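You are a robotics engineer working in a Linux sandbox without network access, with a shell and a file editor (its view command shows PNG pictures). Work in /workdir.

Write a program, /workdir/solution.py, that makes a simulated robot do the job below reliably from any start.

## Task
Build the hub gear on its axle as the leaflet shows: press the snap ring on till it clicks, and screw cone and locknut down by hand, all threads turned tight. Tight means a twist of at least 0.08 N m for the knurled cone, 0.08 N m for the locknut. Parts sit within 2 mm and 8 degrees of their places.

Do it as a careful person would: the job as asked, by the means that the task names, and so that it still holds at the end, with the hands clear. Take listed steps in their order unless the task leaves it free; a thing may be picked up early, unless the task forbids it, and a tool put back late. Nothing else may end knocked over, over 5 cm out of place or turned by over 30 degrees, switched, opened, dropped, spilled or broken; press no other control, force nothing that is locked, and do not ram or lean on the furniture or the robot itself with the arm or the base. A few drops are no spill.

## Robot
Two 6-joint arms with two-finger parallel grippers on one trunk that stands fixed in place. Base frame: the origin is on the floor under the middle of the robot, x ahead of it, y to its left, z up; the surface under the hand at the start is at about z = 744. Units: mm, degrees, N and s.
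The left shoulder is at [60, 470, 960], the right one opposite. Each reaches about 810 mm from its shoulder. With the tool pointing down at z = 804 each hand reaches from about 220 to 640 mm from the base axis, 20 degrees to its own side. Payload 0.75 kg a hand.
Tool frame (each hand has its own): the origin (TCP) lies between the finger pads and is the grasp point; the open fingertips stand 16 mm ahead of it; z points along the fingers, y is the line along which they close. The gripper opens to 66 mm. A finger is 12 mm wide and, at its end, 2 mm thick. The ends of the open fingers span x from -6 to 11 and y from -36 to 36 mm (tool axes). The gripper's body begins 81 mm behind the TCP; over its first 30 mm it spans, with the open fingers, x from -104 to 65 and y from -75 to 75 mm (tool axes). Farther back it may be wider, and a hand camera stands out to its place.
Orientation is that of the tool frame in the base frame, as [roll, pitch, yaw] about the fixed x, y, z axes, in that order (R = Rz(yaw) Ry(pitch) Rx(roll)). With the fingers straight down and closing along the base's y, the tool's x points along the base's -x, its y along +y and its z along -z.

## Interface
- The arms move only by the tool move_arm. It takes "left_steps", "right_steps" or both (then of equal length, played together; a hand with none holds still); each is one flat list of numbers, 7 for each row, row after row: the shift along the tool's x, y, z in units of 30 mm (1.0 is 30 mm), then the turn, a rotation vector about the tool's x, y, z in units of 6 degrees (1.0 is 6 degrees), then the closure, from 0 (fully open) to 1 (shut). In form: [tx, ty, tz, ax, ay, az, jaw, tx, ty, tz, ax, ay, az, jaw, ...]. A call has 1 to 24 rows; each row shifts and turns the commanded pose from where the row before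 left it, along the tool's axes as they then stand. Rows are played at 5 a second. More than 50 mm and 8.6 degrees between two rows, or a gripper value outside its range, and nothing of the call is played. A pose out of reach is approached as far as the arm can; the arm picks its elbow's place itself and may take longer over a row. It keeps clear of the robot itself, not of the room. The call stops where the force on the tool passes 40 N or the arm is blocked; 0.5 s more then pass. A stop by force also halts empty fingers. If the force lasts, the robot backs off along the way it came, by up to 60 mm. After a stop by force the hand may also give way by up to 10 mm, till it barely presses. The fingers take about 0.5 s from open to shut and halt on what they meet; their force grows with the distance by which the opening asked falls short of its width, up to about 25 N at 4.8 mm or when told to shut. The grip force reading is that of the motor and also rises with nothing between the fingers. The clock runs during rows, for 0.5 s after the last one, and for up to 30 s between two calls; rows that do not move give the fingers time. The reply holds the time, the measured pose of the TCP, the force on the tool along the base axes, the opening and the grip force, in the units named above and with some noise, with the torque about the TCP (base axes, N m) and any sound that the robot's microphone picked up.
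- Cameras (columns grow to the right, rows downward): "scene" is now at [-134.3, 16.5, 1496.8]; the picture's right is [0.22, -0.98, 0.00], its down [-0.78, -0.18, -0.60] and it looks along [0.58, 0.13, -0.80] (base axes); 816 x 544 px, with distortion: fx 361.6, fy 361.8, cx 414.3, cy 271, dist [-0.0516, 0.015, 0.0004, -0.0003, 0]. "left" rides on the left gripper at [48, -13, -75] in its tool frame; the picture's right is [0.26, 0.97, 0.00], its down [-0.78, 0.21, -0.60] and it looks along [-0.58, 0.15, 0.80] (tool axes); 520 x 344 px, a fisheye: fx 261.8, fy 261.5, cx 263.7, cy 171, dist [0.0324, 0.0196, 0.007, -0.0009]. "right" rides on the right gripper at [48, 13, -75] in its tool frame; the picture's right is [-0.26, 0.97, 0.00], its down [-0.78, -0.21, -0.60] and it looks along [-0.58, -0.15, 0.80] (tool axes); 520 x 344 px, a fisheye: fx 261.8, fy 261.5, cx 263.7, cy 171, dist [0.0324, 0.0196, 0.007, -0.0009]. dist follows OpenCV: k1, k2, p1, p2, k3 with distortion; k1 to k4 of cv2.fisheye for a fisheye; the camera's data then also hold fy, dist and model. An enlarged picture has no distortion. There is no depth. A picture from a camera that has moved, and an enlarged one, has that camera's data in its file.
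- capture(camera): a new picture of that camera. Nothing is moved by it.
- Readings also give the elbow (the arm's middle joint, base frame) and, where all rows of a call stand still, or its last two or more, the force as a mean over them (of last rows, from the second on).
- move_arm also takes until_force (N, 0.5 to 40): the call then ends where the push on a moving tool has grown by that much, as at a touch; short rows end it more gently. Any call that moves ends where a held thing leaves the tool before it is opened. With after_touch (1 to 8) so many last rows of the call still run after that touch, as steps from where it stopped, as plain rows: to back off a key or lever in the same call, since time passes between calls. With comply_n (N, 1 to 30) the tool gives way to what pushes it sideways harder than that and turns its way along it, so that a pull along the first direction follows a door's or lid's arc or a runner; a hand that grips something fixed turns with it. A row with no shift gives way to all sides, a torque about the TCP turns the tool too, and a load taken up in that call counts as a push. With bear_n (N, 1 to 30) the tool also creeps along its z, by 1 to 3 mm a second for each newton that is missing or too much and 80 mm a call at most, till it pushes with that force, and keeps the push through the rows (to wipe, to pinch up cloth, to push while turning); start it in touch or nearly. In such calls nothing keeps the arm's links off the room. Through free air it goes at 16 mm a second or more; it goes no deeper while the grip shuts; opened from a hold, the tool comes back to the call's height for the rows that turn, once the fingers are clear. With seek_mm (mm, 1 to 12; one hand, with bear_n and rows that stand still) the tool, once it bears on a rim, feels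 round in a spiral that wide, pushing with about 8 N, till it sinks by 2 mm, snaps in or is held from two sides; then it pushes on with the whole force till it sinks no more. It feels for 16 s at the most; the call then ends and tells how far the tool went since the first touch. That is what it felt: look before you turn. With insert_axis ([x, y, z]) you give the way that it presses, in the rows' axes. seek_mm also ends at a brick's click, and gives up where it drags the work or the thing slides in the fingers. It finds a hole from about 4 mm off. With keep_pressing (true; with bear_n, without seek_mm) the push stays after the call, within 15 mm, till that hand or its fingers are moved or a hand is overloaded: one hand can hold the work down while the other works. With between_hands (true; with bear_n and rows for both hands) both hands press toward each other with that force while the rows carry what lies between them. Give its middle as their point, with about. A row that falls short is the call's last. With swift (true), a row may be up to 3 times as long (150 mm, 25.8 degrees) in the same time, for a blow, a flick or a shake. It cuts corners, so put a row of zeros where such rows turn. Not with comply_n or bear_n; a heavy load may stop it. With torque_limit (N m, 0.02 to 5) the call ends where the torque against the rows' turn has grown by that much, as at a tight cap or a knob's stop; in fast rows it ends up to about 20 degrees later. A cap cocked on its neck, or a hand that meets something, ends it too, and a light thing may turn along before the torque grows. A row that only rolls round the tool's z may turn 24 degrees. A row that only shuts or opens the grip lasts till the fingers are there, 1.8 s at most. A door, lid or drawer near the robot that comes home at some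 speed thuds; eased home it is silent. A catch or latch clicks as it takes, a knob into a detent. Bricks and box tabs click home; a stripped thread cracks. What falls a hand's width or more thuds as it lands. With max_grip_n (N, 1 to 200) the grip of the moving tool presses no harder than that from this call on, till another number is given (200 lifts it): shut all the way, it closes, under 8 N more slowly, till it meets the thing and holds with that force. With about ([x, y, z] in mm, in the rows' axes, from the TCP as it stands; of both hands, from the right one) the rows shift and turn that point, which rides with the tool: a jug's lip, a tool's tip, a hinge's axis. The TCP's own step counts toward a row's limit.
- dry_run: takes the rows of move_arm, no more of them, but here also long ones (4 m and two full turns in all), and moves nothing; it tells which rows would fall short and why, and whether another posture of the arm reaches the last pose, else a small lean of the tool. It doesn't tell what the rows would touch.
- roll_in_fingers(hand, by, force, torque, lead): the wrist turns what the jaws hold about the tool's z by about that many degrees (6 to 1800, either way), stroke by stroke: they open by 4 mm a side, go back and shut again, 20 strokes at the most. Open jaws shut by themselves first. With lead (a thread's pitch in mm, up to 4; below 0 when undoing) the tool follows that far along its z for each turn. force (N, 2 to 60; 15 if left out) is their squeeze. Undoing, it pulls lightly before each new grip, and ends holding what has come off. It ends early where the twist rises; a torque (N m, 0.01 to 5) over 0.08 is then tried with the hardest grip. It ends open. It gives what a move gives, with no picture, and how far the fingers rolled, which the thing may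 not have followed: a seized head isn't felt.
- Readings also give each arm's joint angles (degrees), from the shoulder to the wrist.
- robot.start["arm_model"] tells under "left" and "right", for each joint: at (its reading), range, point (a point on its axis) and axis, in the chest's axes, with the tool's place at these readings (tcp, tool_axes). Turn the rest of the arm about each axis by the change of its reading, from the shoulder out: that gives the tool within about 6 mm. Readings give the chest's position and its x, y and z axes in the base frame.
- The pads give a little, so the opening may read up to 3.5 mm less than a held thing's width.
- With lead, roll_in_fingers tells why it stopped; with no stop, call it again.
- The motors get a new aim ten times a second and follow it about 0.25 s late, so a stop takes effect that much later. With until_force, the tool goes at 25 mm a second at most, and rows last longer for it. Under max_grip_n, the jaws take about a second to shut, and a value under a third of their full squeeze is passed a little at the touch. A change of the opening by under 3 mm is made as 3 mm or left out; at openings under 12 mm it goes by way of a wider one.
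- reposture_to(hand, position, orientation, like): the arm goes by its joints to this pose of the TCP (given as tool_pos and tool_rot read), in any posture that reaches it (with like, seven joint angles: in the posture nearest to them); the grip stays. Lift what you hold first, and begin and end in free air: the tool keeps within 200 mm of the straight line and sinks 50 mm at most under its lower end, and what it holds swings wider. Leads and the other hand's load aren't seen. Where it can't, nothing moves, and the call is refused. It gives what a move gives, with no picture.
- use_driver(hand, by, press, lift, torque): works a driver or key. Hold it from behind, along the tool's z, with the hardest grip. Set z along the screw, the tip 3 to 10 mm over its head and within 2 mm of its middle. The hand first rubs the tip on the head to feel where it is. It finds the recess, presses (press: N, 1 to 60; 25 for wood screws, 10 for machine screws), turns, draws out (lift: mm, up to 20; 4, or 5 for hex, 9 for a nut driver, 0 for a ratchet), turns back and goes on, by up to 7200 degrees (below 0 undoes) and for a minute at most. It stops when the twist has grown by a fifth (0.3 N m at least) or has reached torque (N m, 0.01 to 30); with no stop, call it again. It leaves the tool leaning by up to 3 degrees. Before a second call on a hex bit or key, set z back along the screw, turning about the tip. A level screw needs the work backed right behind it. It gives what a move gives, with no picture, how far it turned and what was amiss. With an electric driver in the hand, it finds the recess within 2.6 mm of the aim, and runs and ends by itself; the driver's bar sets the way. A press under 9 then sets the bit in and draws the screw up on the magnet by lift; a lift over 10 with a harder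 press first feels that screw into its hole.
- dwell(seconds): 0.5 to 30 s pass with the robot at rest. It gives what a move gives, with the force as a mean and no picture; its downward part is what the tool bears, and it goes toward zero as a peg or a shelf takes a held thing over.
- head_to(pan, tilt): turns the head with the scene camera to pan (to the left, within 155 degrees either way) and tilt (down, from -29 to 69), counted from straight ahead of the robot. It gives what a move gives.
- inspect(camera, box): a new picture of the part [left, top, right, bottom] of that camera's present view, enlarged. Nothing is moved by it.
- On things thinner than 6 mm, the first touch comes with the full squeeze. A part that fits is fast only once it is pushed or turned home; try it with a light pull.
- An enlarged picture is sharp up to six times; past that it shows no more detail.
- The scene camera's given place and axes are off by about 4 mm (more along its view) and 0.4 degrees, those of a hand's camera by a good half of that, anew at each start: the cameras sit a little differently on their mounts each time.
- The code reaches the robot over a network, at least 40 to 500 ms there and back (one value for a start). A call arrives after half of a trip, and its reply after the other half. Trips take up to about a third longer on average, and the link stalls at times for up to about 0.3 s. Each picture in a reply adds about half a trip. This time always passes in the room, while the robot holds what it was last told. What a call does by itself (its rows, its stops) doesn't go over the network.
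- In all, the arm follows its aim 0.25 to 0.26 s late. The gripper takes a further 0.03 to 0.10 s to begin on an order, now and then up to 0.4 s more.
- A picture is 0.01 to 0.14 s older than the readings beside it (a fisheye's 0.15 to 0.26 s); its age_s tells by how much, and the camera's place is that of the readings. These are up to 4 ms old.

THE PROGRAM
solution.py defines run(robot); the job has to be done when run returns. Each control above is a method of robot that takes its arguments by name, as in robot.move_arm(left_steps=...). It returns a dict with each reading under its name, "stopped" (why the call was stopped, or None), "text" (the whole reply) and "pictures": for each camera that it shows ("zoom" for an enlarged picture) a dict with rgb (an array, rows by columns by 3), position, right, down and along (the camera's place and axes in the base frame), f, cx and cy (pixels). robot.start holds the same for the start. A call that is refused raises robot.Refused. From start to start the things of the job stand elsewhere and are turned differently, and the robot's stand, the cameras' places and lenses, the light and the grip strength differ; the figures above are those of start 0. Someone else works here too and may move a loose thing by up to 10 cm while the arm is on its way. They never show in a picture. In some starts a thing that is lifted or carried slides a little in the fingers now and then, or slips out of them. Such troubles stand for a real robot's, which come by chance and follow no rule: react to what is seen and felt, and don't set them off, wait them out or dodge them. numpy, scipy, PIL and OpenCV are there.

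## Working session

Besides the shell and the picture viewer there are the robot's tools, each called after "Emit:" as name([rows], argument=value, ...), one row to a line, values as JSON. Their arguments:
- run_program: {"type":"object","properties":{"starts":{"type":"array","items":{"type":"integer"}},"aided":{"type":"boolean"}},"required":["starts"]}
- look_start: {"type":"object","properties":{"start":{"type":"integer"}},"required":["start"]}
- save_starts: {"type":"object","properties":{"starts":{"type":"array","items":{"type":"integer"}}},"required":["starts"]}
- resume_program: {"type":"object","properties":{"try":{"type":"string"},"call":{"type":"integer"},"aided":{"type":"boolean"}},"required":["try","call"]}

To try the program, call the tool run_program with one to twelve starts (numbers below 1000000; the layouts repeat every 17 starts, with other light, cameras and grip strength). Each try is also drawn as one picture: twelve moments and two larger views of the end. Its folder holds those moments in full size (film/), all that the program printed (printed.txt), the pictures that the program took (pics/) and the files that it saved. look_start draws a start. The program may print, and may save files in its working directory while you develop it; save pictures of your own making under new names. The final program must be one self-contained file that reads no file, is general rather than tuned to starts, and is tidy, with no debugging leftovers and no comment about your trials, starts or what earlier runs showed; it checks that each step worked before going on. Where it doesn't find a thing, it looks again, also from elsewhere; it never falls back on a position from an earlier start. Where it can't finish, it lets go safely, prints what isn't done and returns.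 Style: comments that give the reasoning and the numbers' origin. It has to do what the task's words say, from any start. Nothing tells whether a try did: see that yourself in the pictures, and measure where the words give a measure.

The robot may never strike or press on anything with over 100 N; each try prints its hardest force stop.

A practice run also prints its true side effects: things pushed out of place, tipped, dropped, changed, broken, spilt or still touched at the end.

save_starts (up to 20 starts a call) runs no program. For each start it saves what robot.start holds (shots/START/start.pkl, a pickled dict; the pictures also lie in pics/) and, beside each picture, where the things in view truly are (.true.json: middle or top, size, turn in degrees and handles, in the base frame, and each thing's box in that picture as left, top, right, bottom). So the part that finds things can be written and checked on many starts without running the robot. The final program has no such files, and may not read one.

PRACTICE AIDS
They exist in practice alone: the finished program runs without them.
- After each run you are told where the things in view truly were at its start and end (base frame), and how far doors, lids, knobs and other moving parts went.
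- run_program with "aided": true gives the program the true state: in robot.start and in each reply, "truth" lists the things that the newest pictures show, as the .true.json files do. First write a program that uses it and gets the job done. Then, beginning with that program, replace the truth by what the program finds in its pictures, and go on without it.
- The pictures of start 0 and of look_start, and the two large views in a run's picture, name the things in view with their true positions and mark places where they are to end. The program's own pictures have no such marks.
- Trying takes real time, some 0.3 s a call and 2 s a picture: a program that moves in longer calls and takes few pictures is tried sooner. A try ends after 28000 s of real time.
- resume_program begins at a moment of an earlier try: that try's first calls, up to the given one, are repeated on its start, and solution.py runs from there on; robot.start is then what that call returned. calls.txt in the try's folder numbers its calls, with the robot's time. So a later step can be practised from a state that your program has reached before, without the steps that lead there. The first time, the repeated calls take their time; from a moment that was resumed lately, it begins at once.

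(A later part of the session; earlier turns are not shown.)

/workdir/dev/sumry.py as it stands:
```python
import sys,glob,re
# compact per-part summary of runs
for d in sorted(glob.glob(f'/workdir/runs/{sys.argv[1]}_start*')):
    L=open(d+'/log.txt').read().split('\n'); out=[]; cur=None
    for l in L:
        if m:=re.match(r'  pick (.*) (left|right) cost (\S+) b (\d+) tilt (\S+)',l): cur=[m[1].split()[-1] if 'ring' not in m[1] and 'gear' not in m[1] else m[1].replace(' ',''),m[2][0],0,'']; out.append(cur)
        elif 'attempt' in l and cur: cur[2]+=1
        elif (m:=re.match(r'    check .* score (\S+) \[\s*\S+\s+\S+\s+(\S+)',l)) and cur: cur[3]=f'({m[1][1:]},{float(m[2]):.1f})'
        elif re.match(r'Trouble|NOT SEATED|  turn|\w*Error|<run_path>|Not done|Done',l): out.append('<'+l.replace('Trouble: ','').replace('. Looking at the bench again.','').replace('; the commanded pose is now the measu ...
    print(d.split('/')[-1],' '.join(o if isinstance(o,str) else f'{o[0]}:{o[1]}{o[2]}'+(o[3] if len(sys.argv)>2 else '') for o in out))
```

Emit:
run_program(starts=[75,76,77,78,79,80,81,82,83,84,85,90])

```text
start 75: the program ran to its end; ended at 2814 s after 2197 calls; force stops 0; side effects: none; picture: runs/058_start75/film.png
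truly, at the start (base frame, mm): ball cage middle [385.0, 138.0, 753.0], turned -90.0 degrees; ball cage middle [385.0, 75.0, 753.0], turned -90.0 degrees; planet carrier middle [460.0, 88.0, 753.0], turned -90.0 degrees; planet gear middle [342.0, 50.0, 749.0], turned -68.0 degrees; planet gear middle [418.0, 18.0, 749.0], turned -90.0 degrees; planet gear middle [326.0, -34.0, 749.0], turned -85.0 degrees; gear ring middle [555.0, 123.0, 755.0], turned -95.0 degrees; pawl middle [339.0, -179.0, 750.0], turned 70.0 degrees; bronze clutch middle [365.0, -4.0, 750.0], turned -106.0 degrees; ball ring middle [595.0, 17.0, 753.0], turned -113.0 degrees; sprocket driver middle [457.0, -177.0, 755.0], turned -87.0 degrees; dust ring middle [542.0, -195.0, 753.0], turned -90.0 degrees; three-lug sprocket middle [588.0, -100.0, 755.0], turned -90.0 degrees; snap ring middle [385.0, -190.0, 755.0], turned -90.0 degrees; knurled cone middle [452.0, -121.0, 748.0], turned -81.0 degrees; locknut middle [408.0, -126.0, 748.0], turned -72.0 degrees
truly, at the end (base frame, mm): ball cage middle [482.0, -30.0, 825.0], turned -163.0 degrees; ball cage middle [482.0, -30.0, 776.0], turned -47.0 degrees; planet carrier middle [482.0, -30.0, 784.0], turned 29.0 degrees; planet gear middle [474.0, -15.0, 794.0], turned -129.0 degrees; planet gear middle [498.0, -31.0, 794.0], turned -116.0 degrees; planet gear middle [473.0, -44.0, 794.0], turned -112.0 degrees; gear ring middle [482.0, -30.0, 800.0], turned -91.0 degrees; pawl middle [500.0, -30.0, 812.0], turned -91.0 degrees; bronze clutch middle [482.0, -30.0, 812.0], turned -179.0 degrees; ball ring middle [482.0, -30.0, 815.0], turned -96.0 degrees; sprocket driver middle [482.0, -30.0, 831.0], turned 29.0 degrees; dust ring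 middle [482.0, -30.0, 833.0], turned -96.0 degrees; three-lug sprocket middle [482.0, -30.0, 836.0], turned -91.0 degrees; snap ring middle [482.0, -30.0, 840.0], turned 47.0 degrees; knurled cone middle [482.0, -30.0, 847.0], turned -117.0 degrees; locknut middle [482.0, -30.0, 856.0], turned 30.0 degrees
Done: the hub is built, the snap ring has clicked, and cone and locknut are tight.

start 76: the program ran to its end; ended at 1887 s after 1522 calls; force stops 0; side effects: none; picture: runs/058_start76/film.png
truly, at the start (base frame, mm): ball cage middle [335.0, 38.0, 753.0], turned -90.0 degrees; ball cage middle [286.0, -44.0, 751.0], turned -86.0 degrees; planet carrier middle [410.0, -12.0, 753.0], turned -90.0 degrees; planet gear middle [294.0, -113.0, 749.0], turned -64.0 degrees; planet gear middle [367.0, -114.0, 749.0], turned -75.0 degrees; planet gear middle [399.0, -209.0, 749.0], turned -73.0 degrees; gear ring middle [489.0, 18.0, 755.0], turned -164.0 degrees; pawl middle [477.0, -96.0, 750.0], turned 160.0 degrees; pawl middle [485.0, -180.0, 750.0], turned -99.0 degrees; bronze clutch middle [332.0, -69.0, 752.0], turned -79.0 degrees; ball ring middle [536.0, -80.0, 753.0], turned -91.0 degrees; sprocket driver middle [418.0, -275.0, 755.0], turned -72.0 degrees; dust ring middle [492.0, -295.0, 753.0], turned -90.0 degrees; three-lug sprocket middle [538.0, -200.0, 755.0], turned -90.0 degrees; snap ring middle [335.0, -290.0, 755.0], turned -90.0 degrees; knurled cone middle [314.0, -163.0, 748.0], turned -99.0 degrees
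truly, at the end (base frame, mm): ball cage middle [432.0, -130.0, 825.0], turned -139.0 degrees; ball cage middle [432.0, -130.0, 776.0], turned -19.0 degrees; planet carrier middle [432.0, -130.0, 784.0], turned -90.0 degrees; planet gear middle [424.0, -144.0, 794.0], turned 178.0 degrees; planet gear middle [449.0, -130.0, 794.0], turned -21.0 degrees; planet gear middle [424.0, -115.0, 794.0], turned -139.0 degrees; gear ring middle [432.0, -130.0, 800.0], turned -90.0 degrees; bronze clutch middle [432.0, -130.0, 812.0], turned 179.0 degrees; ball ring middle [432.0, -130.0, 815.0], turned -158.0 degrees; sprocket driver middle [432.0, -130.0, 831.0], turned 31.0 degrees; dust ring middle [432.0, -130.0, 833.0], turned -30.0 degrees; three-lug sprocket middle [432.0, -130.0, 836.0], turned 149.0 degrees; snap ring middle [432.0, -130.0, 840.0], turned 126.0 degrees; knurled cone middle [432.0, -130.0, 847.0], turned 147.0 degrees; locknut middle [432.0, -130.0, 856.0], turned 90.0 degrees; fifteen-tooth cog middle [358.0, -402.0, 761.0], turned -90.0 degrees
Done: the hub is built, the snap ring has clicked, and cone and locknut are tight.

start 77: the program ran to its end; ended at 2045 s after 1426 calls; force stops 0; side effects: none; picture: runs/058_start77/film.png
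truly, at the start (base frame, mm): ball cage middle [385.0, 38.0, 753.0], turned -90.0 degrees; ball cage middle [385.0, -25.0, 753.0], turned -90.0 degrees; planet carrier middle [460.0, -12.0, 753.0], turned -90.0 degrees; planet pin middle [413.0, -161.0, 754.0], turned 153.0 degrees; planet gear middle [333.0, -64.0, 749.0], turned -104.0 degrees; planet pin middle [438.0, -180.0, 754.0], turned -46.0 degrees; planet gear middle [333.0, -152.0, 751.0], turned -98.0 degrees; planet pin middle [446.0, 41.0, 754.0], turned 59.0 degrees; planet gear middle [322.0, -198.0, 753.0], turned -90.0 degrees; gear ring middle [545.0, -27.0, 755.0], turned 96.0 degrees; pawl middle [332.0, -282.0, 750.0], turned -100.0 degrees; pawl middle [524.0, -210.0, 750.0], turned 126.0 degrees; bronze clutch middle [385.0, -88.0, 754.0], turned -90.0 degrees; ball ring middle [580.0, -109.0, 753.0], turned -1.0 degrees; sprocket driver middle [447.0, -250.0, 756.0], turned -93.0 degrees; dust ring middle [542.0, -295.0, 753.0], turned -90.0 degrees
truly, at the end (base frame, mm): ball cage middle [482.0, -130.0, 825.0], turned -48.0 degrees; ball cage middle [482.0, -130.0, 776.0], turned -90.0 degrees; planet carrier middle [482.0, -130.0, 784.0], turned -91.0 degrees; planet pin middle [473.0, -144.0, 792.0], turned -122.0 degrees; planet gear middle [473.0, -144.0, 794.0], turned 5.0 degrees; planet pin middle [499.0, -130.0, 792.0], turned 126.0 degrees; planet gear middle [498.0, -130.0, 794.0], turned -80.0 degrees; planet gear middle [474.0, -115.0, 794.0], turned 180.0 degrees; gear ring middle [482.0, -130.0, 800.0], turned 89.0 degrees; pawl middle [500.0, -130.0, 812.0], turned -91.0 degrees; bronze clutch middle [482.0, -130.0, 812.0], turned -92.0 degrees; ball ring middle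 [482.0, -130.0, 815.0], turned -14.0 degrees; sprocket driver middle [482.0, -130.0, 831.0], turned 29.0 degrees; dust ring middle [482.0, -130.0, 833.0], turned -90.0 degrees; three-lug sprocket middle [482.0, -130.0, 836.0], turned -91.0 degrees; snap ring middle [482.0, -130.0, 840.0], turned -61.0 degrees
Done: the hub is built, the snap ring has clicked, and cone and locknut are tight.

start 78: the program ran to its end; ended at 2102 s after 1400 calls; force stops 0; side effects: none; picture: runs/058_start78/film.png
truly, at the start (base frame, mm): ball cage middle [335.0, 38.0, 753.0], turned -90.0 degrees; ball cage middle [335.0, -25.0, 753.0], turned -90.0 degrees; planet carrier middle [410.0, -12.0, 753.0], turned -90.0 degrees; planet pin middle [371.0, -58.0, 754.0], turned -55.0 degrees; planet gear middle [272.0, -98.0, 753.0], turned -90.0 degrees; planet pin middle [423.0, -80.0, 754.0], turned 102.0 degrees; planet gear middle [300.0, -154.0, 749.0], turned -69.0 degrees; planet gear middle [284.0, -262.0, 749.0], turned -96.0 degrees; gear ring middle [491.0, 28.0, 755.0], turned -98.0 degrees; pawl middle [481.0, -231.0, 750.0], turned 83.0 degrees; pawl middle [353.0, -179.0, 750.0], turned -128.0 degrees; bronze clutch middle [367.0, -94.0, 750.0], turned -94.0 degrees; ball ring middle [520.0, -96.0, 753.0], turned 23.0 degrees; sprocket driver middle [414.0, -209.0, 755.0], turned -80.0 degrees; dust ring middle [492.0, -295.0, 753.0], turned -90.0 degrees; three-lug sprocket middle [538.0, -200.0, 755.0], turned -90.0 degrees
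truly, at the end (base frame, mm): ball cage middle [432.0, -130.0, 825.0], turned -162.0 degrees; ball cage middle [432.0, -130.0, 776.0], turned -17.0 degrees; planet carrier middle [432.0, -130.0, 784.0], turned -89.0 degrees; planet pin middle [424.0, -115.0, 792.0], turned -166.0 degrees; planet gear middle [424.0, -115.0, 794.0], turned 37.0 degrees; planet pin middle [424.0, -145.0, 792.0], turned -139.0 degrees; planet gear middle [449.0, -130.0, 794.0], turned -60.0 degrees; planet gear middle [424.0, -144.0, 794.0], turned 174.0 degrees; gear ring middle [432.0, -130.0, 800.0], turned -90.0 degrees; pawl middle [450.0, -130.0, 812.0], turned -90.0 degrees; pawl middle [415.0, -130.0, 812.0], turned 90.0 degrees; bronze clutch middle [432.0, -130.0, 812.0], turned 91.0 degrees; ball ring middle [432.0, -130.0, 815.0], turned -33.0 degrees; sprocket driver middle [432.0, -130.0, 831.0], turned 150.0 degrees; dust ring middle [432.0, -130.0, 833.0], turned 180.0 degrees; three-lug sprocket middle [432.0, -130.0, 836.0], turned 150.0 degrees
Done: the hub is built, the snap ring has clicked, and cone and locknut are tight.

start 79: the program ran to its end; ended at 2062 s after 1468 calls; force stops 0; side effects: none; picture: runs/058_start79/film.png
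truly, at the start (base frame, mm): ball cage middle [385.0, 88.0, 753.0], turned -90.0 degrees; ball cage middle [385.0, 25.0, 753.0], turned -90.0 degrees; planet carrier middle [460.0, 38.0, 753.0], turned -90.0 degrees; planet pin middle [332.0, -2.0, 754.0], turned 99.0 degrees; planet gear middle [347.0, -53.0, 749.0], turned -71.0 degrees; planet gear middle [347.0, -189.0, 749.0], turned -92.0 degrees; planet gear middle [322.0, -148.0, 753.0], turned -90.0 degrees; gear ring middle [536.0, 63.0, 755.0], turned -176.0 degrees; pawl middle [525.0, -143.0, 750.0], turned -105.0 degrees; pawl middle [429.0, -247.0, 750.0], turned 96.0 degrees; bronze clutch middle [413.0, -58.0, 750.0], turned -96.0 degrees; ball ring middle [575.0, -63.0, 753.0], turned -80.0 degrees; sprocket driver middle [474.0, -210.0, 755.0], turned -84.0 degrees; dust ring middle [542.0, -245.0, 753.0], turned -90.0 degrees; three-lug sprocket middle [588.0, -150.0, 755.0], turned -90.0 degrees; snap ring middle [385.0, -240.0, 755.0], turned -90.0 degrees
truly, at the end (base frame, mm): ball cage middle [482.0, -80.0, 825.0], turned -121.0 degrees; ball cage middle [482.0, -80.0, 776.0], turned -62.0 degrees; planet carrier middle [482.0, -80.0, 784.0], turned 148.0 degrees; planet gear middle [473.0, -94.0, 794.0], turned -27.0 degrees; planet gear middle [474.0, -65.0, 794.0], turned -125.0 degrees; planet gear middle [498.0, -80.0, 794.0], turned 75.0 degrees; gear ring middle [482.0, -80.0, 800.0], turned 89.0 degrees; pawl middle [500.0, -80.0, 812.0], turned -91.0 degrees; ball ring middle [482.0, -80.0, 815.0], turned -165.0 degrees; sprocket driver middle [482.0, -80.0, 831.0], turned 29.0 degrees; dust ring middle [482.0, -80.0, 833.0], turned -69.0 degrees; three-lug sprocket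 middle [482.0, -80.0, 836.0], turned -92.0 degrees; snap ring middle [482.0, -80.0, 840.0], turned 45.0 degrees; knurled cone middle [482.0, -80.0, 847.0], turned -82.0 degrees; locknut middle [482.0, -80.0, 856.0], turned 30.0 degrees; cassette spacer middle [324.0, -412.0, 755.0], turned -90.0 degrees
Done: the hub is built, the snap ring has clicked, and cone and locknut are tight.

start 80: the program ran to its end; ended at 1889 s after 1381 calls; force stops 0; side effects: none; picture: runs/058_start80/film.png
truly, at the start (base frame, mm): ball cage middle [385.0, 38.0, 753.0], turned -90.0 degrees; ball cage middle [385.0, -25.0, 753.0], turned -90.0 degrees; planet carrier middle [460.0, -12.0, 753.0], turned -90.0 degrees; planet pin middle [430.0, -221.0, 754.0], turned 88.0 degrees; planet gear middle [331.0, -115.0, 749.0], turned -95.0 degrees; planet pin middle [347.0, -13.0, 754.0], turned -49.0 degrees; planet gear middle [326.0, -164.0, 749.0], turned -86.0 degrees; planet gear middle [341.0, -237.0, 749.0], turned -82.0 degrees; gear ring middle [573.0, -20.0, 755.0], turned 115.0 degrees; pawl middle [420.0, -151.0, 750.0], turned -57.0 degrees; pawl middle [415.0, -186.0, 750.0], turned 104.0 degrees; bronze clutch middle [385.0, -88.0, 754.0], turned -90.0 degrees; ball ring middle [573.0, -103.0, 753.0], turned 88.0 degrees; sprocket driver middle [461.0, -273.0, 755.0], turned -76.0 degrees; dust ring middle [542.0, -295.0, 753.0], turned -90.0 degrees; three-lug sprocket middle [588.0, -200.0, 755.0], turned -90.0 degrees
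truly, at the end (base frame, mm): ball cage middle [482.0, -130.0, 825.0], turned -131.0 degrees; ball cage middle [482.0, -130.0, 776.0], turned -146.0 degrees; planet carrier middle [482.0, -130.0, 784.0], turned 150.0 degrees; planet pin middle [499.0, -130.0, 792.0], turned -40.0 degrees; planet gear middle [474.0, -115.0, 794.0], turned -112.0 degrees; planet gear middle [499.0, -130.0, 794.0], turned -7.0 degrees; planet gear middle [473.0, -144.0, 794.0], turned 33.0 degrees; gear ring middle [482.0, -131.0, 800.0], turned 91.0 degrees; pawl middle [500.0, -130.0, 812.0], turned -89.0 degrees; pawl middle [465.0, -131.0, 812.0], turned 90.0 degrees; bronze clutch middle [482.0, -130.0, 812.0], turned -90.0 degrees; ball ring middle [482.0, -130.0, 815.0], turned 66.0 degrees; sprocket driver middle [482.0, -130.0, 831.0], turned -90.0 degrees; dust ring middle [482.0, -130.0, 833.0], turned -143.0 degrees; three-lug sprocket middle [482.0, -130.0, 836.0], turned -90.0 degrees; snap ring middle [482.0, -130.0, 840.0], turned -19.0 degrees
Done: the hub is built, the snap ring has clicked, and cone and locknut are tight.

start 81: the program ran to its end; ended at 2493 s after 1497 calls; force stops 0; side effects: none; picture: runs/058_start81/film.png
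truly, at the start (base frame, mm): ball cage middle [285.0, 138.0, 753.0], turned -90.0 degrees; ball cage middle [285.0, 75.0, 753.0], turned -90.0 degrees; planet carrier middle [360.0, 88.0, 753.0], turned -90.0 degrees; planet gear middle [246.0, 21.0, 749.0], turned -88.0 degrees; planet gear middle [328.0, -126.0, 749.0], turned -77.0 degrees; planet gear middle [249.0, -83.0, 749.0], turned -75.0 degrees; gear ring middle [457.0, 98.0, 755.0], turned 108.0 degrees; pawl middle [252.0, -39.0, 750.0], turned 111.0 degrees; pawl middle [296.0, -97.0, 750.0], turned 63.0 degrees; bronze clutch middle [290.0, 33.0, 750.0], turned -96.0 degrees; ball ring middle [485.0, -15.0, 753.0], turned -164.0 degrees; sprocket driver middle [373.0, -180.0, 755.0], turned -90.0 degrees; dust ring middle [442.0, -195.0, 753.0], turned -90.0 degrees; three-lug sprocket middle [488.0, -100.0, 755.0], turned -90.0 degrees; snap ring middle [285.0, -190.0, 755.0], turned -90.0 degrees; knurled cone middle [318.0, -13.0, 748.0], turned -98.0 degrees
truly, at the end (base frame, mm): ball cage middle [382.0, -30.0, 825.0], turned 118.0 degrees; ball cage middle [382.0, -30.0, 776.0], turned -162.0 degrees; planet carrier middle [382.0, -30.0, 784.0], turned 149.0 degrees; planet gear middle [373.0, -44.0, 794.0], turned 179.0 degrees; planet gear middle [399.0, -30.0, 794.0], turned 159.0 degrees; planet gear middle [374.0, -15.0, 794.0], turned 70.0 degrees; gear ring middle [382.0, -30.0, 800.0], turned 89.0 degrees; pawl middle [364.0, -30.0, 812.0], turned 89.0 degrees; pawl middle [399.0, -30.0, 812.0], turned -91.0 degrees; bronze clutch middle [382.0, -30.0, 812.0], turned 178.0 degrees; ball ring middle [382.0, -30.0, 815.0], turned -154.0 degrees; sprocket driver middle [382.0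, -30.0, 831.0], turned 30.0 degrees; dust ring middle [382.0, -30.0, 833.0], turned 72.0 degrees; three-lug sprocket middle [382.0, -30.0, 836.0], turned -90.0 degrees; snap ring middle [382.0, -30.0, 840.0], turned 78.0 degrees; knurled cone middle [382.0, -30.0, 847.0], turned -31.0 degrees
Done: the hub is built, the snap ring has clicked, and cone and locknut are tight.

start 82: the program ran to its end; ended at 1911 s after 1535 calls; force stops 0; side effects: none; picture: runs/058_start82/film.png
truly, at the start (base frame, mm): ball cage middle [335.0, 238.0, 753.0], turned -90.0 degrees; ball cage middle [335.0, 175.0, 753.0], turned -90.0 degrees; planet carrier middle [410.0, 188.0, 753.0], turned -90.0 degrees; planet pin middle [335.0, 207.0, 754.0], turned 7.0 degrees; planet gear middle [288.0, 105.0, 749.0], turned -102.0 degrees; planet pin middle [281.0, 165.0, 754.0], turned 8.0 degrees; planet gear middle [301.0, 38.0, 749.0], turned -88.0 degrees; planet pin middle [426.0, 132.0, 754.0], turned 100.0 degrees; planet gear middle [288.0, -5.0, 749.0], turned -104.0 degrees; gear ring middle [506.0, 215.0, 755.0], turned -100.0 degrees; pawl middle [453.0, 130.0, 750.0], turned -54.0 degrees; pawl middle [465.0, -48.0, 750.0], turned 172.0 degrees; bronze clutch middle [344.0, 130.0, 750.0], turned -86.0 degrees; ball ring middle [524.0, 110.0, 753.0], turned -30.0 degrees; sprocket driver middle [429.0, 2.0, 755.0], turned -91.0 degrees; dust ring middle [492.0, -95.0, 753.0], turned -90.0 degrees
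truly, at the end (base frame, mm): ball cage middle [432.0, 70.0, 776.0], turned 151.0 degrees; ball cage middle [432.0, 70.0, 825.0], turned -167.0 degrees; planet carrier middle [432.0, 70.0, 784.0], turned 30.0 degrees; planet pin middle [423.0, 56.0, 792.0], turned -51.0 degrees; planet gear middle [423.0, 55.0, 794.0], turned -55.0 degrees; planet pin middle [424.0, 85.0, 792.0], turned -114.0 degrees; planet gear middle [423.0, 85.0, 794.0], turned -139.0 degrees; planet pin middle [449.0, 70.0, 792.0], turned -75.0 degrees; planet gear middle [449.0, 70.0, 794.0], turned -78.0 degrees; gear ring middle [432.0, 70.0, 800.0], turned -90.0 degrees; pawl middle [414.0, 70.0, 812.0], turned 90.0 degrees; pawl middle [449.0, 70.0, 812.0], turned -90.0 degrees; bronze clutch middle [432.0, 70.0, 812.0], turned 1.0 degrees; ball ring middle [432.0, 70.0, 815.0], turned -54.0 degrees; sprocket driver middle [432.0, 70.0, 831.0], turned -89.0 degrees; dust ring middle [432.0, 70.0, 833.0], turned -23.0 degrees
Done: the hub is built, the snap ring has clicked, and cone and locknut are tight.

start 83: the program ran to its end; ended at 1883 s after 1472 calls; force stops 0; side effects: none; picture: runs/058_start83/film.png
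truly, at the start (base frame, mm): ball cage middle [335.0, 138.0, 753.0], turned -90.0 degrees; ball cage middle [286.0, 95.0, 751.0], turned -91.0 degrees; planet carrier middle [410.0, 88.0, 753.0], turned -90.0 degrees; planet gear middle [294.0, 31.0, 749.0], turned -96.0 degrees; planet pin middle [277.0, -55.0, 754.0], turned -159.0 degrees; planet gear middle [283.0, -169.0, 749.0], turned -103.0 degrees; planet gear middle [272.0, -98.0, 753.0], turned -90.0 degrees; gear ring middle [535.0, 118.0, 755.0], turned -97.0 degrees; pawl middle [284.0, -4.0, 750.0], turned -107.0 degrees; pawl middle [388.0, -209.0, 750.0], turned -127.0 degrees; bronze clutch middle [375.0, 31.0, 750.0], turned -90.0 degrees; ball ring middle [521.0, -14.0, 753.0], turned 102.0 degrees; sprocket driver middle [421.0, -117.0, 755.0], turned -66.0 degrees; dust ring middle [492.0, -195.0, 753.0], turned -96.0 degrees; three-lug sprocket middle [538.0, -100.0, 755.0], turned -90.0 degrees; snap ring middle [335.0, -190.0, 755.0], turned -90.0 degrees
truly, at the end (base frame, mm): ball cage middle [432.0, -30.0, 825.0], turned -156.0 degrees; ball cage middle [432.0, -30.0, 776.0], turned 169.0 degrees; planet carrier middle [432.0, -30.0, 784.0], turned 29.0 degrees; planet gear middle [423.0, -15.0, 794.0], turned -147.0 degrees; planet pin middle [423.0, -44.0, 792.0], turned 136.0 degrees; planet gear middle [448.0, -30.0, 794.0], turned -32.0 degrees; planet gear middle [423.0, -44.0, 794.0], turned 136.0 degrees; gear ring middle [432.0, -30.0, 800.0], turned -89.0 degrees; pawl middle [415.0, -30.0, 812.0], turned 90.0 degrees; pawl middle [450.0, -30.0, 812.0], turned -90.0 degrees; bronze clutch middle [432.0, -30.0, 812.0], turned -93.0 degrees; ball ring middle [432.0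, -30.0, 815.0], turned 16.0 degrees; sprocket driver middle [432.0, -30.0, 831.0], turned -91.0 degrees; dust ring middle [432.0, -30.0, 833.0], turned -78.0 degrees; three-lug sprocket middle [432.0, -30.0, 836.0], turned -90.0 degrees; snap ring middle [432.0, -30.0, 840.0], turned 148.0 degrees
T: the fingers did not get hold of the pawl.
Done: the hub is built, the snap ring has clicked, and cone and locknut are tight.

start 84: the program ran to its end; ended at 1872 s after 1443 calls; force stops 0; side effects: none; picture: runs/058_start84/film.png
truly, at the start (base frame, mm): ball cage middle [335.0, 138.0, 753.0], turned -90.0 degrees; ball cage middle [335.0, 75.0, 753.0], turned -90.0 degrees; planet carrier middle [410.0, 88.0, 753.0], turned -90.0 degrees; planet gear middle [277.0, 33.0, 749.0], turned -98.0 degrees; planet pin middle [272.0, 98.0, 754.0], turned -90.0 degrees; planet gear middle [295.0, -133.0, 749.0], turned -113.0 degrees; planet gear middle [284.0, -78.0, 749.0], turned -91.0 degrees; gear ring middle [514.0, 140.0, 755.0], turned -89.0 degrees; pawl middle [470.0, 36.0, 750.0], turned 125.0 degrees; pawl middle [327.0, -104.0, 750.0], turned -108.0 degrees; bronze clutch middle [316.0, 14.0, 750.0], turned -96.0 degrees; ball ring middle [541.0, 7.0, 753.0], turned 117.0 degrees; sprocket driver middle [466.0, -111.0, 755.0], turned -82.0 degrees; dust ring middle [492.0, -195.0, 753.0], turned -90.0 degrees; three-lug sprocket middle [538.0, -100.0, 755.0], turned -90.0 degrees; snap ring middle [335.0, -190.0, 755.0], turned -90.0 degrees
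truly, at the end (base frame, mm): ball cage middle [432.0, -30.0, 825.0], turned -170.0 degrees; ball cage middle [432.0, -30.0, 776.0], turned -35.0 degrees; planet carrier middle [432.0, -30.0, 784.0], turned 30.0 degrees; planet gear middle [423.0, -16.0, 794.0], turned -48.0 degrees; planet gear middle [424.0, -44.0, 794.0], turned 6.0 degrees; planet gear middle [448.0, -30.0, 794.0], turned -6.0 degrees; gear ring middle [432.0, -30.0, 800.0], turned -90.0 degrees; pawl middle [415.0, -30.0, 812.0], turned 89.0 degrees; pawl middle [450.0, -30.0, 812.0], turned -90.0 degrees; bronze clutch middle [432.0, -30.0, 812.0], turned -91.0 degrees; ball ring middle [432.0, -30.0, 815.0], turned 91.0 degrees; sprocket driver middle [432.0, -30.0, 831.0], turned -91.0 degrees; dust ring middle [432.0, -30.0, 833.0], turned -74.0 degrees; three-lug sprocket middle [432.0, -30.0, 836.0], turned -92.0 degrees; snap ring middle [432.0, -30.0, 840.0], turned -147.0 degrees; knurled cone middle [432.0, -30.0, 847.0], turned -54.0 degrees
Done: the hub is built, the snap ring has clicked, and cone and locknut are tight.

start 85: the program ran to its end; ended at 2405 s after 1426 calls; force stops 0; side effects: none; picture: runs/058_start85/film.png
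truly, at the start (base frame, mm): ball cage middle [253.0, 239.0, 747.0], turned -91.0 degrees; ball cage middle [238.0, 179.0, 747.0], turned -112.0 degrees; planet carrier middle [360.0, 188.0, 753.0], turned -90.0 degrees; planet pin middle [277.0, -48.0, 754.0], turned -105.0 degrees; planet gear middle [222.0, 102.0, 753.0], turned -90.0 degrees; planet pin middle [360.0, -78.0, 754.0], turned -37.0 degrees; planet gear middle [238.0, 68.0, 749.0], turned -84.0 degrees; planet pin middle [361.0, 133.0, 754.0], turned 157.0 degrees; planet gear middle [236.0, -52.0, 749.0], turned -104.0 degrees; gear ring middle [452.0, 230.0, 755.0], turned -98.0 degrees; pawl middle [327.0, 36.0, 750.0], turned 143.0 degrees; pawl middle [331.0, -78.0, 750.0], turned -73.0 degrees; bronze clutch middle [286.0, 95.0, 752.0], turned -105.0 degrees; ball ring middle [477.0, 79.0, 753.0], turned -89.0 degrees; sprocket driver middle [369.0, -22.0, 755.0], turned -86.0 degrees; dust ring middle [442.0, -95.0, 753.0], turned -90.0 degrees
truly, at the end (base frame, mm): ball cage middle [382.0, 70.0, 776.0], turned 18.0 degrees; ball cage middle [382.0, 70.0, 825.0], turned -115.0 degrees; planet carrier middle [382.0, 70.0, 784.0], turned 149.0 degrees; planet pin middle [399.0, 70.0, 792.0], turned 175.0 degrees; planet gear middle [373.0, 56.0, 794.0], turned 161.0 degrees; planet pin middle [374.0, 56.0, 792.0], turned 23.0 degrees; planet gear middle [374.0, 84.0, 794.0], turned 10.0 degrees; planet gear middle [399.0, 69.0, 794.0], turned -121.0 degrees; gear ring middle [382.0, 70.0, 800.0], turned 90.0 degrees; pawl middle [365.0, 70.0, 812.0], turned 90.0 degrees; pawl middle [399.0, 69.0, 812.0], turned -91.0 degrees; bronze clutch middle [382.0, 70.0, 812.0], turned 1.0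 degrees; ball ring middle [382.0, 70.0, 815.0], turned -98.0 degrees; sprocket driver middle [382.0, 70.0, 831.0], turned 29.0 degrees; dust ring middle [382.0, 70.0, 833.0], turned -55.0 degrees; three-lug sprocket middle [382.0, 70.0, 836.0], turned -90.0 degrees
T: the ball ring is not where it was.
Done: the hub is built, the snap ring has clicked, and cone and locknut are tight.

start 90: the program ran to its end; ended at 2434 s after 1715 calls; force stops 0; side effects: none; picture: runs/058_start90/film.png
truly, at the start (base frame, mm): ball cage middle [385.0, 88.0, 753.0], turned -90.0 degrees; ball cage middle [341.0, 27.0, 747.0], turned -87.0 degrees; planet carrier middle [460.0, 37.0, 753.0], turned -97.0 degrees; planet gear middle [323.0, -36.0, 751.0], turned -94.0 degrees; planet pin middle [424.0, -147.0, 754.0], turned -28.0 degrees; planet gear middle [345.0, -183.0, 749.0], turned -96.0 degrees; planet pin middle [450.0, 90.0, 754.0], turned -145.0 degrees; planet gear middle [322.0, -148.0, 753.0], turned -90.0 degrees; gear ring middle [541.0, 84.0, 755.0], turned -99.0 degrees; pawl middle [477.0, -233.0, 750.0], turned 79.0 degrees; pawl middle [536.0, -148.0, 750.0], turned -147.0 degrees; bronze clutch middle [377.0, -20.0, 752.0], turned -86.0 degrees; ball ring middle [587.0, -9.0, 753.0], turned 23.0 degrees; sprocket driver middle [477.0, -159.0, 755.0], turned -102.0 degrees; dust ring middle [542.0, -245.0, 753.0], turned -90.0 degrees; three-lug sprocket middle [588.0, -150.0, 755.0], turned -90.0 degrees
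truly, at the end (base frame, mm): ball cage middle [482.0, -80.0, 825.0], turned -125.0 degrees; ball cage middle [482.0, -80.0, 776.0], turned 153.0 degrees; planet carrier middle [482.0, -80.0, 784.0], turned 151.0 degrees; planet gear middle [473.0, -94.0, 794.0], turned -113.0 degrees; planet pin middle [473.0, -65.0, 792.0], turned 176.0 degrees; planet gear middle [474.0, -65.0, 794.0], turned 64.0 degrees; planet gear middle [498.0, -79.0, 794.0], turned 78.0 degrees; gear ring middle [482.0, -80.0, 800.0], turned -88.0 degrees; bronze clutch middle [482.0, -80.0, 812.0], turned -177.0 degrees; ball ring middle [482.0, -80.0, 815.0], turned 8.0 degrees; sprocket driver middle [482.0, -80.0, 831.0], turned -89.0 degrees; dust ring middle [482.0, -80.0, 833.0], turned -136.0 degrees; three-lug sprocket middle [482.0, -80.0, 836.0], turned -89.0 degrees; snap ring middle [482.0, -80.0, 840.0], turned 121.0 degrees; knurled cone middle [482.0, -80.0, 847.0], turned -47.0 degrees; locknut middle [482.0, -80.0, 856.0], turned -150.0 degrees
T: the dust ring has tipped in the fingers.
Done: the hub is built, the snap ring has clicked, and cone and locknut are tight.
```

```bash
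cd /workdir; python3 dev/sumry.py 058 | sed 's/<Done.*//' ; grep -c twists runs/058*/log.txt | tr '\n' ' '; for s in 75 77 78 80 82 83 85; do echo "== $s"; grep -A1 twists runs/058_start$s/log.txt | grep -B1 "tight True" | cut -c1-200; done
```

```text
058_start75 cage:r1 carrier:l1 pin:r1 pin:l3 pin:l1 planetgear:r2 planetgear:l2 planetgear:r1 gearring:l3 pawl:r1 pawl:r2 clutch:r4 ballring:l1 cage:l1 driver:r1 dustring:r1 sprocket:r1 snapring:r2 cone:r1 locknut:r1 
058_start76 cage:r1 carrier:r2 pin:r1 pin:r1 pin:r2 planetgear:r1 planetgear:r1 planetgear:r1 gearring:r1 pawl:r1 pawl:r1 pawl:r2 clutch:r1 ballring:r1 cage:r2 driver:r2 dustring:r4 sprocket:r1 snapring:r1 cone:r1 locknut:r1 
058_start77 cage:r1 carrier:r1 pin:r1 pin:r1 pin:r1 planetgear:r1 planetgear:r1 planetgear:r1 gearring:r2 pawl:r1 pawl:r1 clutch:r1 ballring:r1 cage:r1 driver:r1 dustring:r1 sprocket:r1 snapring:r1 cone:r1 locknut:r1 
058_start78 cage:r1 carrier:r1 pin:r1 pin:r1 pin:r2 planetgear:r1 planetgear:r1 planetgear:r1 gearring:r1 pawl:r1 pawl:r1 clutch:r1 ballring:r4 cage:r1 driver:r1 dustring:r1 sprocket:r1 snapring:r1 cone:r1 locknut:r1 
058_start79 cage:r1 carrier:r4 pin:r1 pin:l3 pin:r1 planetgear:r1 planetgear:r1 planetgear:r1 gearring:l1 gearring:r1 pawl:r1 pawl:r1 clutch:r1 ballring:r1 cage:r1 driver:r1 dustring:r1 sprocket:r2 snapring:r2 cone:r2 locknut:r1 
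058_start80 cage:r2 carrier:r1 pin:r1 pin:r1 pin:r1 planetgear:r1 planetgear:r2 planetgear:r1 gearring:r1 pawl:r1 pawl:r1 clutch:r1 ballring:r1 cage:r2 driver:r1 dustring:r1 sprocket:r1 snapring:r1 cone:r1 locknut:r1 
058_start81 cage:r1 carrier:l1 pin:r1 pin:l1 pin:r1 planetgear:r2 planetgear:r1 planetgear:r1 gearring:l1 pawl:r1 pawl:r1 clutch:r2 <NOT SEATED bronze clutch> clutch:r1 <NOT SEATED bronze clutch> clutch:r1 ballring:r1 cage:l1 driver:r1 dustring:r1 sprocket:r2 snapring:r1 cone:r1 locknut:r1 
058_start82 cage:l1 carrier:l2 pin:l1 pin:l1 pin:l1 planetgear:l2 planetgear:l1 planetgear:l1 gearring:l1 pawl:l1 pawl:r1 pawl:l1 clutch:l2 <NOT SEATED bronze clutch> clutch:l1 ballring:l1 cage:l1 driver:r1 dustring:r1 sprocket:l2 snapring:l1 cone:l1 locknut:l1 
058_start83 cage:l1 carrier:l1 pin:r1 pin:l1 pin:r1 planetgear:r1 planetgear:l1 planetgear:r2 gearring:l1 pawl:r1 pawl:r0 <the fingers did not get hold of the pawl.> pawl:r1 clutch:r1 <NOT SEATED bronze clutch> clutch:r1 ballring:r1 cage:l1 driver:r1 dustring:r1 sprocket:r1 snapring:r1 cone:r1 locknut:r1 
058_start84 cage:r1 carrier:l1 pin:r1 pin:l1 pin:l2 planetgear:r1 planetgear:r1 planetgear:l1 gearring:l1 pawl:r1 pawl:l1 pawl:r1 clutch:r1 ballring:l2 cage:l1 driver:r1 dustring:r1 sprocket:r4 snapring:r1 cone:r1 locknut:r1 
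058_start85 cage:l1 carrier:l2 pin:l1 pin:r1 pin:l1 planetgear:l2 planetgear:l1 planetgear:l1 gearring:l1 pawl:l1 pawl:r1 pawl:l1 clutch:l1 <the ball ring is not where it was.> ballring:l1 cage:l1 driver:l1 dustring:r1 sprocket:l1 snapring:l1 cone:l1 locknut:l1 
058_start90 cage:r1 carrier:r4 pin:r2 pin:l1 pin:r2 planetgear:r1 planetgear:r1 planetgear:r1 gearring:l1 pawl:r1 pawl:r2 clutch:r1 ballring:l1 cage:r4 driver:r2 dustring:r3 <the dust ring has tipped in the fingers.> dustring:r1 sprocket:r4 snapring:r1 cone:r1 locknut:r2 
runs/058_start75/log.txt:53 runs/058_start76/log.txt:16 runs/058_start77/log.txt:17 runs/058_start78/log.txt:18 runs/058_start79/log.txt:16 runs/058_start80/log.txt:16 runs/058_start81/log.txt:16 runs/058_start82/log.txt:16 runs/058_start83/log.txt:16 runs/058_start84/log.txt:16 runs/058_start85/log.txt:16 runs/058_start90/log.txt:17 == 75
    twists 0.18 0.17 0.27 0.21 0.16 0.21 0.15 0.18 0.21 0.27 0.24 0.19 w 23.0  [ 4.02 -2.98 -0.62]
    left -0.9 turns 5.8 tight True
--
    twists 0.37 0.28 0.28 0.2 w 18.4  [ 0.37 -0.71  0.06]
    left -0.4 turns 6.2 tight True
== 77
    twists 0.25 0.17 0.33 0.26 0.17 0.28 0.29 0.22 0.35 w 22.6  [-0.15  1.02 -0.21]
    left -0.2 turns 5.8 tight True
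--
    twists 0.46 0.4 w 17.7  [-0.43  0.12  0.13]
    left 0.3 turns 6.7 tight True
== 78
    twists 0.19 0.26 0.19 0.25 0.28 0.23 0.25 w 22.6  [-1.61  0.91 -0.7 ]
    left -0.5 turns 5.8 tight True
--
    twists 0.43 0.36 0.37 w 18.3  [-0.97 -0.16 -0.26]
    left 0.1 turns 6.7 tight True
== 80
    twists 0.09 0.06 0.05 0.05 0.09 0.11 0.06 0.07 0.04 0.08 0.05 0.06 0.04 0.07 0.08 0.08 0.12 0.02 0.14 0.19 0.24 0.26 0.3 w 22.4  [ 0.92  1.01 -1.13]
    left 0.1 turns 5.0 tight True
--
    twists 0.08 0.1 0.08 0.11 0.05 0.05 0.04 0.05 0.04 0.07 0.05 0.07 0.02 0.06 0.14 0.19 0.44 0.47 w 16.7  [-1.53  1.14 -0.89]
    left 0.8 turns 6.0 tight True
== 82
    twists 0.07 0.08 0.11 0.06 0.07 0.04 0.07 0.05 0.08 0.06 0.07 0.07 0.04 0.05 0.06 0.08 0.07 0.07 0.11 0.24 0.21 0.21 0.23 w 22.4  [ 0.24  0.14 -1.12]
    left 0.0 turns 5.0 tight True
--
    twists 0.12 0.07 0.06 0.11 0.06 0.07 0.07 0.08 0.1 0.05 0.12 0.19 0.39 0.37 0.3 w 18.3  [ 0.94  1.68 -0.79]
    left 0.5 turns 6.2 tight True
== 83
    twists 0.09 0.06 0.07 0.06 0.06 0.08 0.06 0.04 0.03 0.08 0.09 0.04 0.05 0.06 0.06 0.06 0.06 0.07 0.07 0.2 0.2 0.21 0.24 w 22.7  [ 0.87  0.3  -0.71]
    left 1.0 turns 5.0 tight True
--
    twists 0.08 0.1 0.09 0.07 0.09 0.04 0.04 0.07 0.06 0.07 0.04 0.1 0.09 0.05 0.1 0.23 0.22 0.39 w 16.6  [-0.11  0.53 -1.01]
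    left 0.9 turns 6.0 tight True
== 85
    twists 0.22 0.21 0.3 0.36 w 23.0  [ 0.2   0.04 -0.11]
    left -0.4 turns 5.8 tight True
--
    twists 0.08 0.04 0.06 0.04 0.08 0.08 0.04 0.07 0.06 0.04 0.12 0.22 0.39 0.39 w 16.9  [ 0.82  1.26 -0.58]
    left 0.2 turns 6.2 tight True
```

View /workdir/runs/058_start82/film.png

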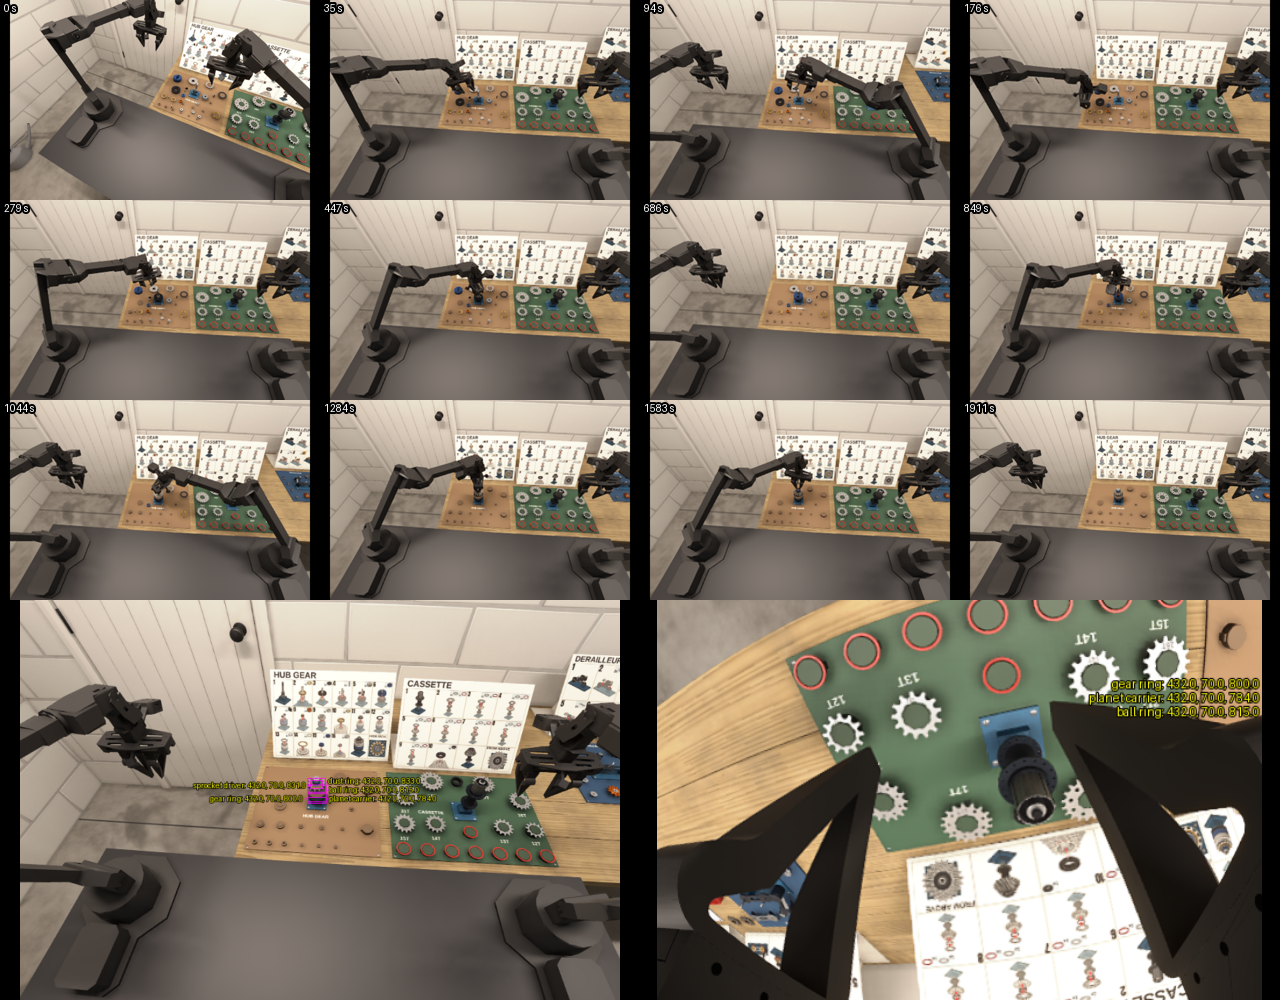

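```bash
cd /workdir; awk '/pick knurled/,0' runs/058_start75/log.txt | grep "twists\|left \|stroke" | cut -c1-190 | head -130
```

```text
  stroke knurled cone right by -138 tilt 26 cost 2.6
    twists -0.02 0.05 0.04 -0.01 0.06 0.02 -0.02 0.02 -0.0 0.02 w 22.3  [ 3.93 -3.03 -0.16]
    left 3.8 turns 0.4 tight False
  stroke knurled cone right by -138 tilt 26 cost 2.6
    twists -0.05 0.07 0.09 0.03 -0.02 0.06 -0.03 0.0 -0.03 0.13 w 22.3  [ 3.53 -3.25  0.32]
    left 3.9 turns 0.8 tight False
  stroke knurled cone right by -144 tilt 32 cost 2.9
    twists -0.05 -0.04 -0.01 -0.05 -0.02 -0.02 0.05 0.06 -0.01 0.08 w 22.7  [ 2.15 -1.65  0.18]
    left 3.3 turns 1.2 tight False
  stroke knurled cone right by -144 tilt 32 cost 2.9
    twists 0.02 0.0 0.03 0.0 0.0 0.02 0.03 -0.01 0.1 0.05 w 22.7  [ 2.39 -1.9   0.28]
    left 3.0 turns 1.6 tight False
  stroke knurled cone right by -144 tilt 32 cost 2.9
    twists -0.01 0.03 0.03 0.05 -0.04 -0.07 0.0 0.04 -0.01 0.05 w 22.3  [0.14 0.62 0.35]
    left 2.7 turns 2.0 tight False
  stroke knurled cone right by -144 tilt 26 cost 2.9
    twists -0.08 -0.0 0.08 -0.01 0.06 -0.03 -0.04 -0.06 -0.02 0.05 w 22.3  [ 3.27 -3.11 -0.12]
    left 2.0 turns 2.4 tight False
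  stroke knurled cone right by -138 tilt 26 cost 2.7
    twists -0.02 -0.05 -0.03 -0.07 0.03 0.02 0.01 -0.05 -0.0 0.04 w 22.7  [ 3.37 -2.52  0.05]
    left 2.0 turns 2.8 tight False
  stroke knurled cone right by -138 tilt 26 cost 2.6
    twists 0.03 0.01 0.0 0.08 -0.03 -0.0 -0.01 -0.03 -0.02 -0.05 w 22.7  [ 3.64 -2.64 -0.12]
    left 1.5 turns 3.1 tight False
  stroke knurled cone right by -138 tilt 26 cost 2.5
    twists -0.01 -0.0 0.04 0.05 -0.01 -0.02 0.03 -0.03 0.03 -0.0 w 22.7  [ 3.84 -3.35  0.05]
    left 1.2 turns 3.5 tight False
  stroke knurled cone right by -138 tilt 26 cost 2.6
    twists -0.01 -0.02 0.02 -0.03 -0.01 -0.02 0.06 0.04 0.07 0.12 w 22.7  [ 3.22 -2.62  0.05]
    left 0.7 turns 3.9 tight False
  stroke knurled cone right by -138 tilt 26 cost 2.7
    twists -0.01 -0.06 -0.04 0.01 -0.02 0.06 0.05 -0.01 0.01 0.01 w 22.7  [ 2.8  -2.73 -0.06]
    left 0.3 turns 4.3 tight False
  stroke knurled cone right by -138 tilt 26 cost 2.8
    twists 0.0 0.01 0.05 -0.01 -0.0 0.05 0.01 0.03 0.07 0.02 w 22.7  [ 3.92 -2.88  0.25]
    left -0.4 turns 4.7 tight False
  stroke knurled cone right by -138 tilt 26 cost 3.2
    twists 0.07 -0.01 0.04 0.08 0.0 0.07 0.11 0.25 0.14 0.2 0.21 0.13 w 22.3  [ 0.57 -2.22  0.23]
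    left -0.5 turns 5.1 tight False
  stroke knurled cone right by -138 tilt 26 cost 3.4
    twists 0.19 0.16 0.16 0.18 0.18 0.12 0.17 0.28 0.32 0.2 0.15 0.25 0.25 0.19 w 22.3  [ 1.55 -2.49 -0.59]
    left -0.7 turns 5.4 tight False
  stroke knurled cone right by -138 tilt 26 cost 3.6
    twists 0.18 0.17 0.27 0.21 0.16 0.21 0.15 0.18 0.21 0.27 0.24 0.19 w 23.0  [ 4.02 -2.98 -0.62]
    left -0.9 turns 5.8 tight True
  stroke locknut right by -60 tilt 20 cost 2.5
    twists 0.06 0.05 0.03 0.08 w 16.2  [ 0.96 -1.54  0.15]
    left 5.6 turns 0.2 tight False
  stroke locknut right by -60 tilt 20 cost 2.6
    twists 0.01 0.03 0.02 0.06 w 16.2  [ 1.05 -1.39  0.2 ]
    left 5.3 turns 0.3 tight False
  stroke locknut right by -60 tilt 20 cost 2.4
    twists 0.02 0.07 0.06 0.05 w 16.2  [ 0.46 -0.9   0.01]
    left 5.1 turns 0.5 tight False
  stroke locknut right by -60 tilt 20 cost 2.5
    twists 0.02 0.08 0.04 0.03 w 16.2  [ 0.79 -1.2  -0.09]
    left 4.9 turns 0.7 tight False
  stroke locknut right by -60 tilt 20 cost 2.5
    twists 0.04 0.06 0.07 0.06 w 16.2  [ 0.27 -0.95  0.01]
    left 4.9 turns 0.8 tight False
  stroke locknut right by -60 tilt 20 cost 2.4
    twists 0.04 0.01 0.01 0.04 w 16.2  [ 0.86 -1.18  0.19]
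    left 4.8 turns 1.0 tight False
  stroke locknut right by -60 tilt 20 cost 2.5
    twists -0.02 0.05 0.08 0.05 w 16.2  [ 0.7  -1.23  0.22]
    left 4.6 turns 1.2 tight False
  stroke locknut right by -60 tilt 20 cost 2.4
    twists 0.04 0.0 0.02 0.03 w 16.2  [ 0.86 -1.14  0.2 ]
    left 4.4 turns 1.3 tight False
  stroke locknut right by -60 tilt 20 cost 2.5
    twists 0.0 0.05 0.02 0.04 w 16.2  [ 0.94 -1.01  0.13]
    left 4.5 turns 1.5 tight False
  stroke locknut right by -60 tilt 20 cost 2.5
    twists 0.07 0.07 0.05 0.03 w 16.2  [ 0.74 -1.22  0.04]
    left 4.2 turns 1.7 tight False
  stroke locknut right by -60 tilt 20 cost 2.5
    twists 0.02 0.06 0.03 0.06 w 15.8  [ 1.63 -2.51  0.03]
    left 4.0 turns 1.8 tight False
  stroke locknut right by -60 tilt 20 cost 2.4
    twists -0.03 0.05 0.04 0.06 w 16.2  [ 0.9  -1.33 -0.16]
    left 4.1 turns 2.0 tight False
  stroke locknut right by -60 tilt 20 cost 2.5
    twists 0.02 -0.0 0.06 0.02 w 15.8  [ 1.41 -1.82  0.24]
    left 3.7 turns 2.2 tight False
  stroke locknut right by -60 tilt 20 cost 2.5
    twists 0.04 0.05 0.03 0.03 w 16.2  [ 1.33 -1.76  0.05]
    left 3.4 turns 2.3 tight False
  stroke locknut right by -60 tilt 20 cost 2.4
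    twists 0.06 0.02 0.03 0.04 w 16.2  [ 0.91 -0.87  0.24]
    left 3.3 turns 2.5 tight False
  stroke locknut right by -60 tilt 20 cost 2.5
    twists 0.03 0.09 0.08 0.08 w 16.2  [ 0.7  -0.75  0.15]
    left 3.2 turns 2.7 tight False
  stroke locknut right by -60 tilt 20 cost 2.5
    twists 0.04 0.02 0.06 0.02 w 15.8  [ 1.58 -2.53  0.08]
    left 3.2 turns 2.8 tight False
  stroke locknut right by -60 tilt 20 cost 2.5
    twists 0.05 0.06 0.1 0.1 w 16.2  [ 1.42 -1.61  0.05]
    left 2.7 turns 3.0 tight False
  stroke locknut right by -60 tilt 20 cost 2.4
    twists 0.01 0.05 0.1 0.06 w 16.2  [ 0.73 -0.83  0.16]
    left 2.8 turns 3.2 tight False
  stroke locknut right by -60 tilt 20 cost 2.4
    twists -0.03 0.02 0.06 0.04 w 16.2  [ 1.52 -1.97 -0.14]
    left 2.6 turns 3.3 tight False
  stroke locknut right by -60 tilt 20 cost 2.3
    twists 0.02 0.05 0.04 0.07 w 16.2  [ 1.24 -1.71  0.17]
    left 2.3 turns 3.5 tight False
  stroke locknut right by -60 tilt 20 cost 2.4
    twists 0.03 -0.0 0.0 0.04 w 15.8  [ 1.6  -2.78  0.27]
    left 2.1 turns 3.7 tight False
  stroke locknut right by -60 tilt 20 cost 2.4
    twists 0.02 0.06 0.02 0.01 w 16.2  [ 0.87 -1.05  0.19]
    left 1.8 turns 3.8 tight False
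  stroke locknut right by -60 tilt 20 cost 2.4
    twists -0.02 0.07 0.05 0.04 w 16.2  [ 0.86 -0.98  0.19]
    left 2.2 turns 4.0 tight False
  stroke locknut right by -60 tilt 20 cost 2.4
    twists 0.01 0.02 0.0 0.07 w 16.2  [ 0.82 -0.75  0.37]
    left 2.0 turns 4.2 tight False
  stroke locknut right by -60 tilt 20 cost 2.4
    twists 0.01 0.07 0.07 0.05 w 16.2  [ 1.1  -1.04  0.36]
    left 1.5 turns 4.3 tight False
  stroke locknut right by -60 tilt 20 cost 2.4
    twists 0.07 0.04 0.03 0.03 w 15.8  [ 1.8  -2.15  0.26]
    left 1.4 turns 4.5 tight False
  stroke locknut right by -60 tilt 20 cost 2.4
    twists 0.03 0.02 0.06 0.05 w 16.2  [ 0.94 -0.95  0.08]
    left 1.4 turns 4.7 tight False
  stroke locknut right by -60 tilt 20 cost 2.4
```

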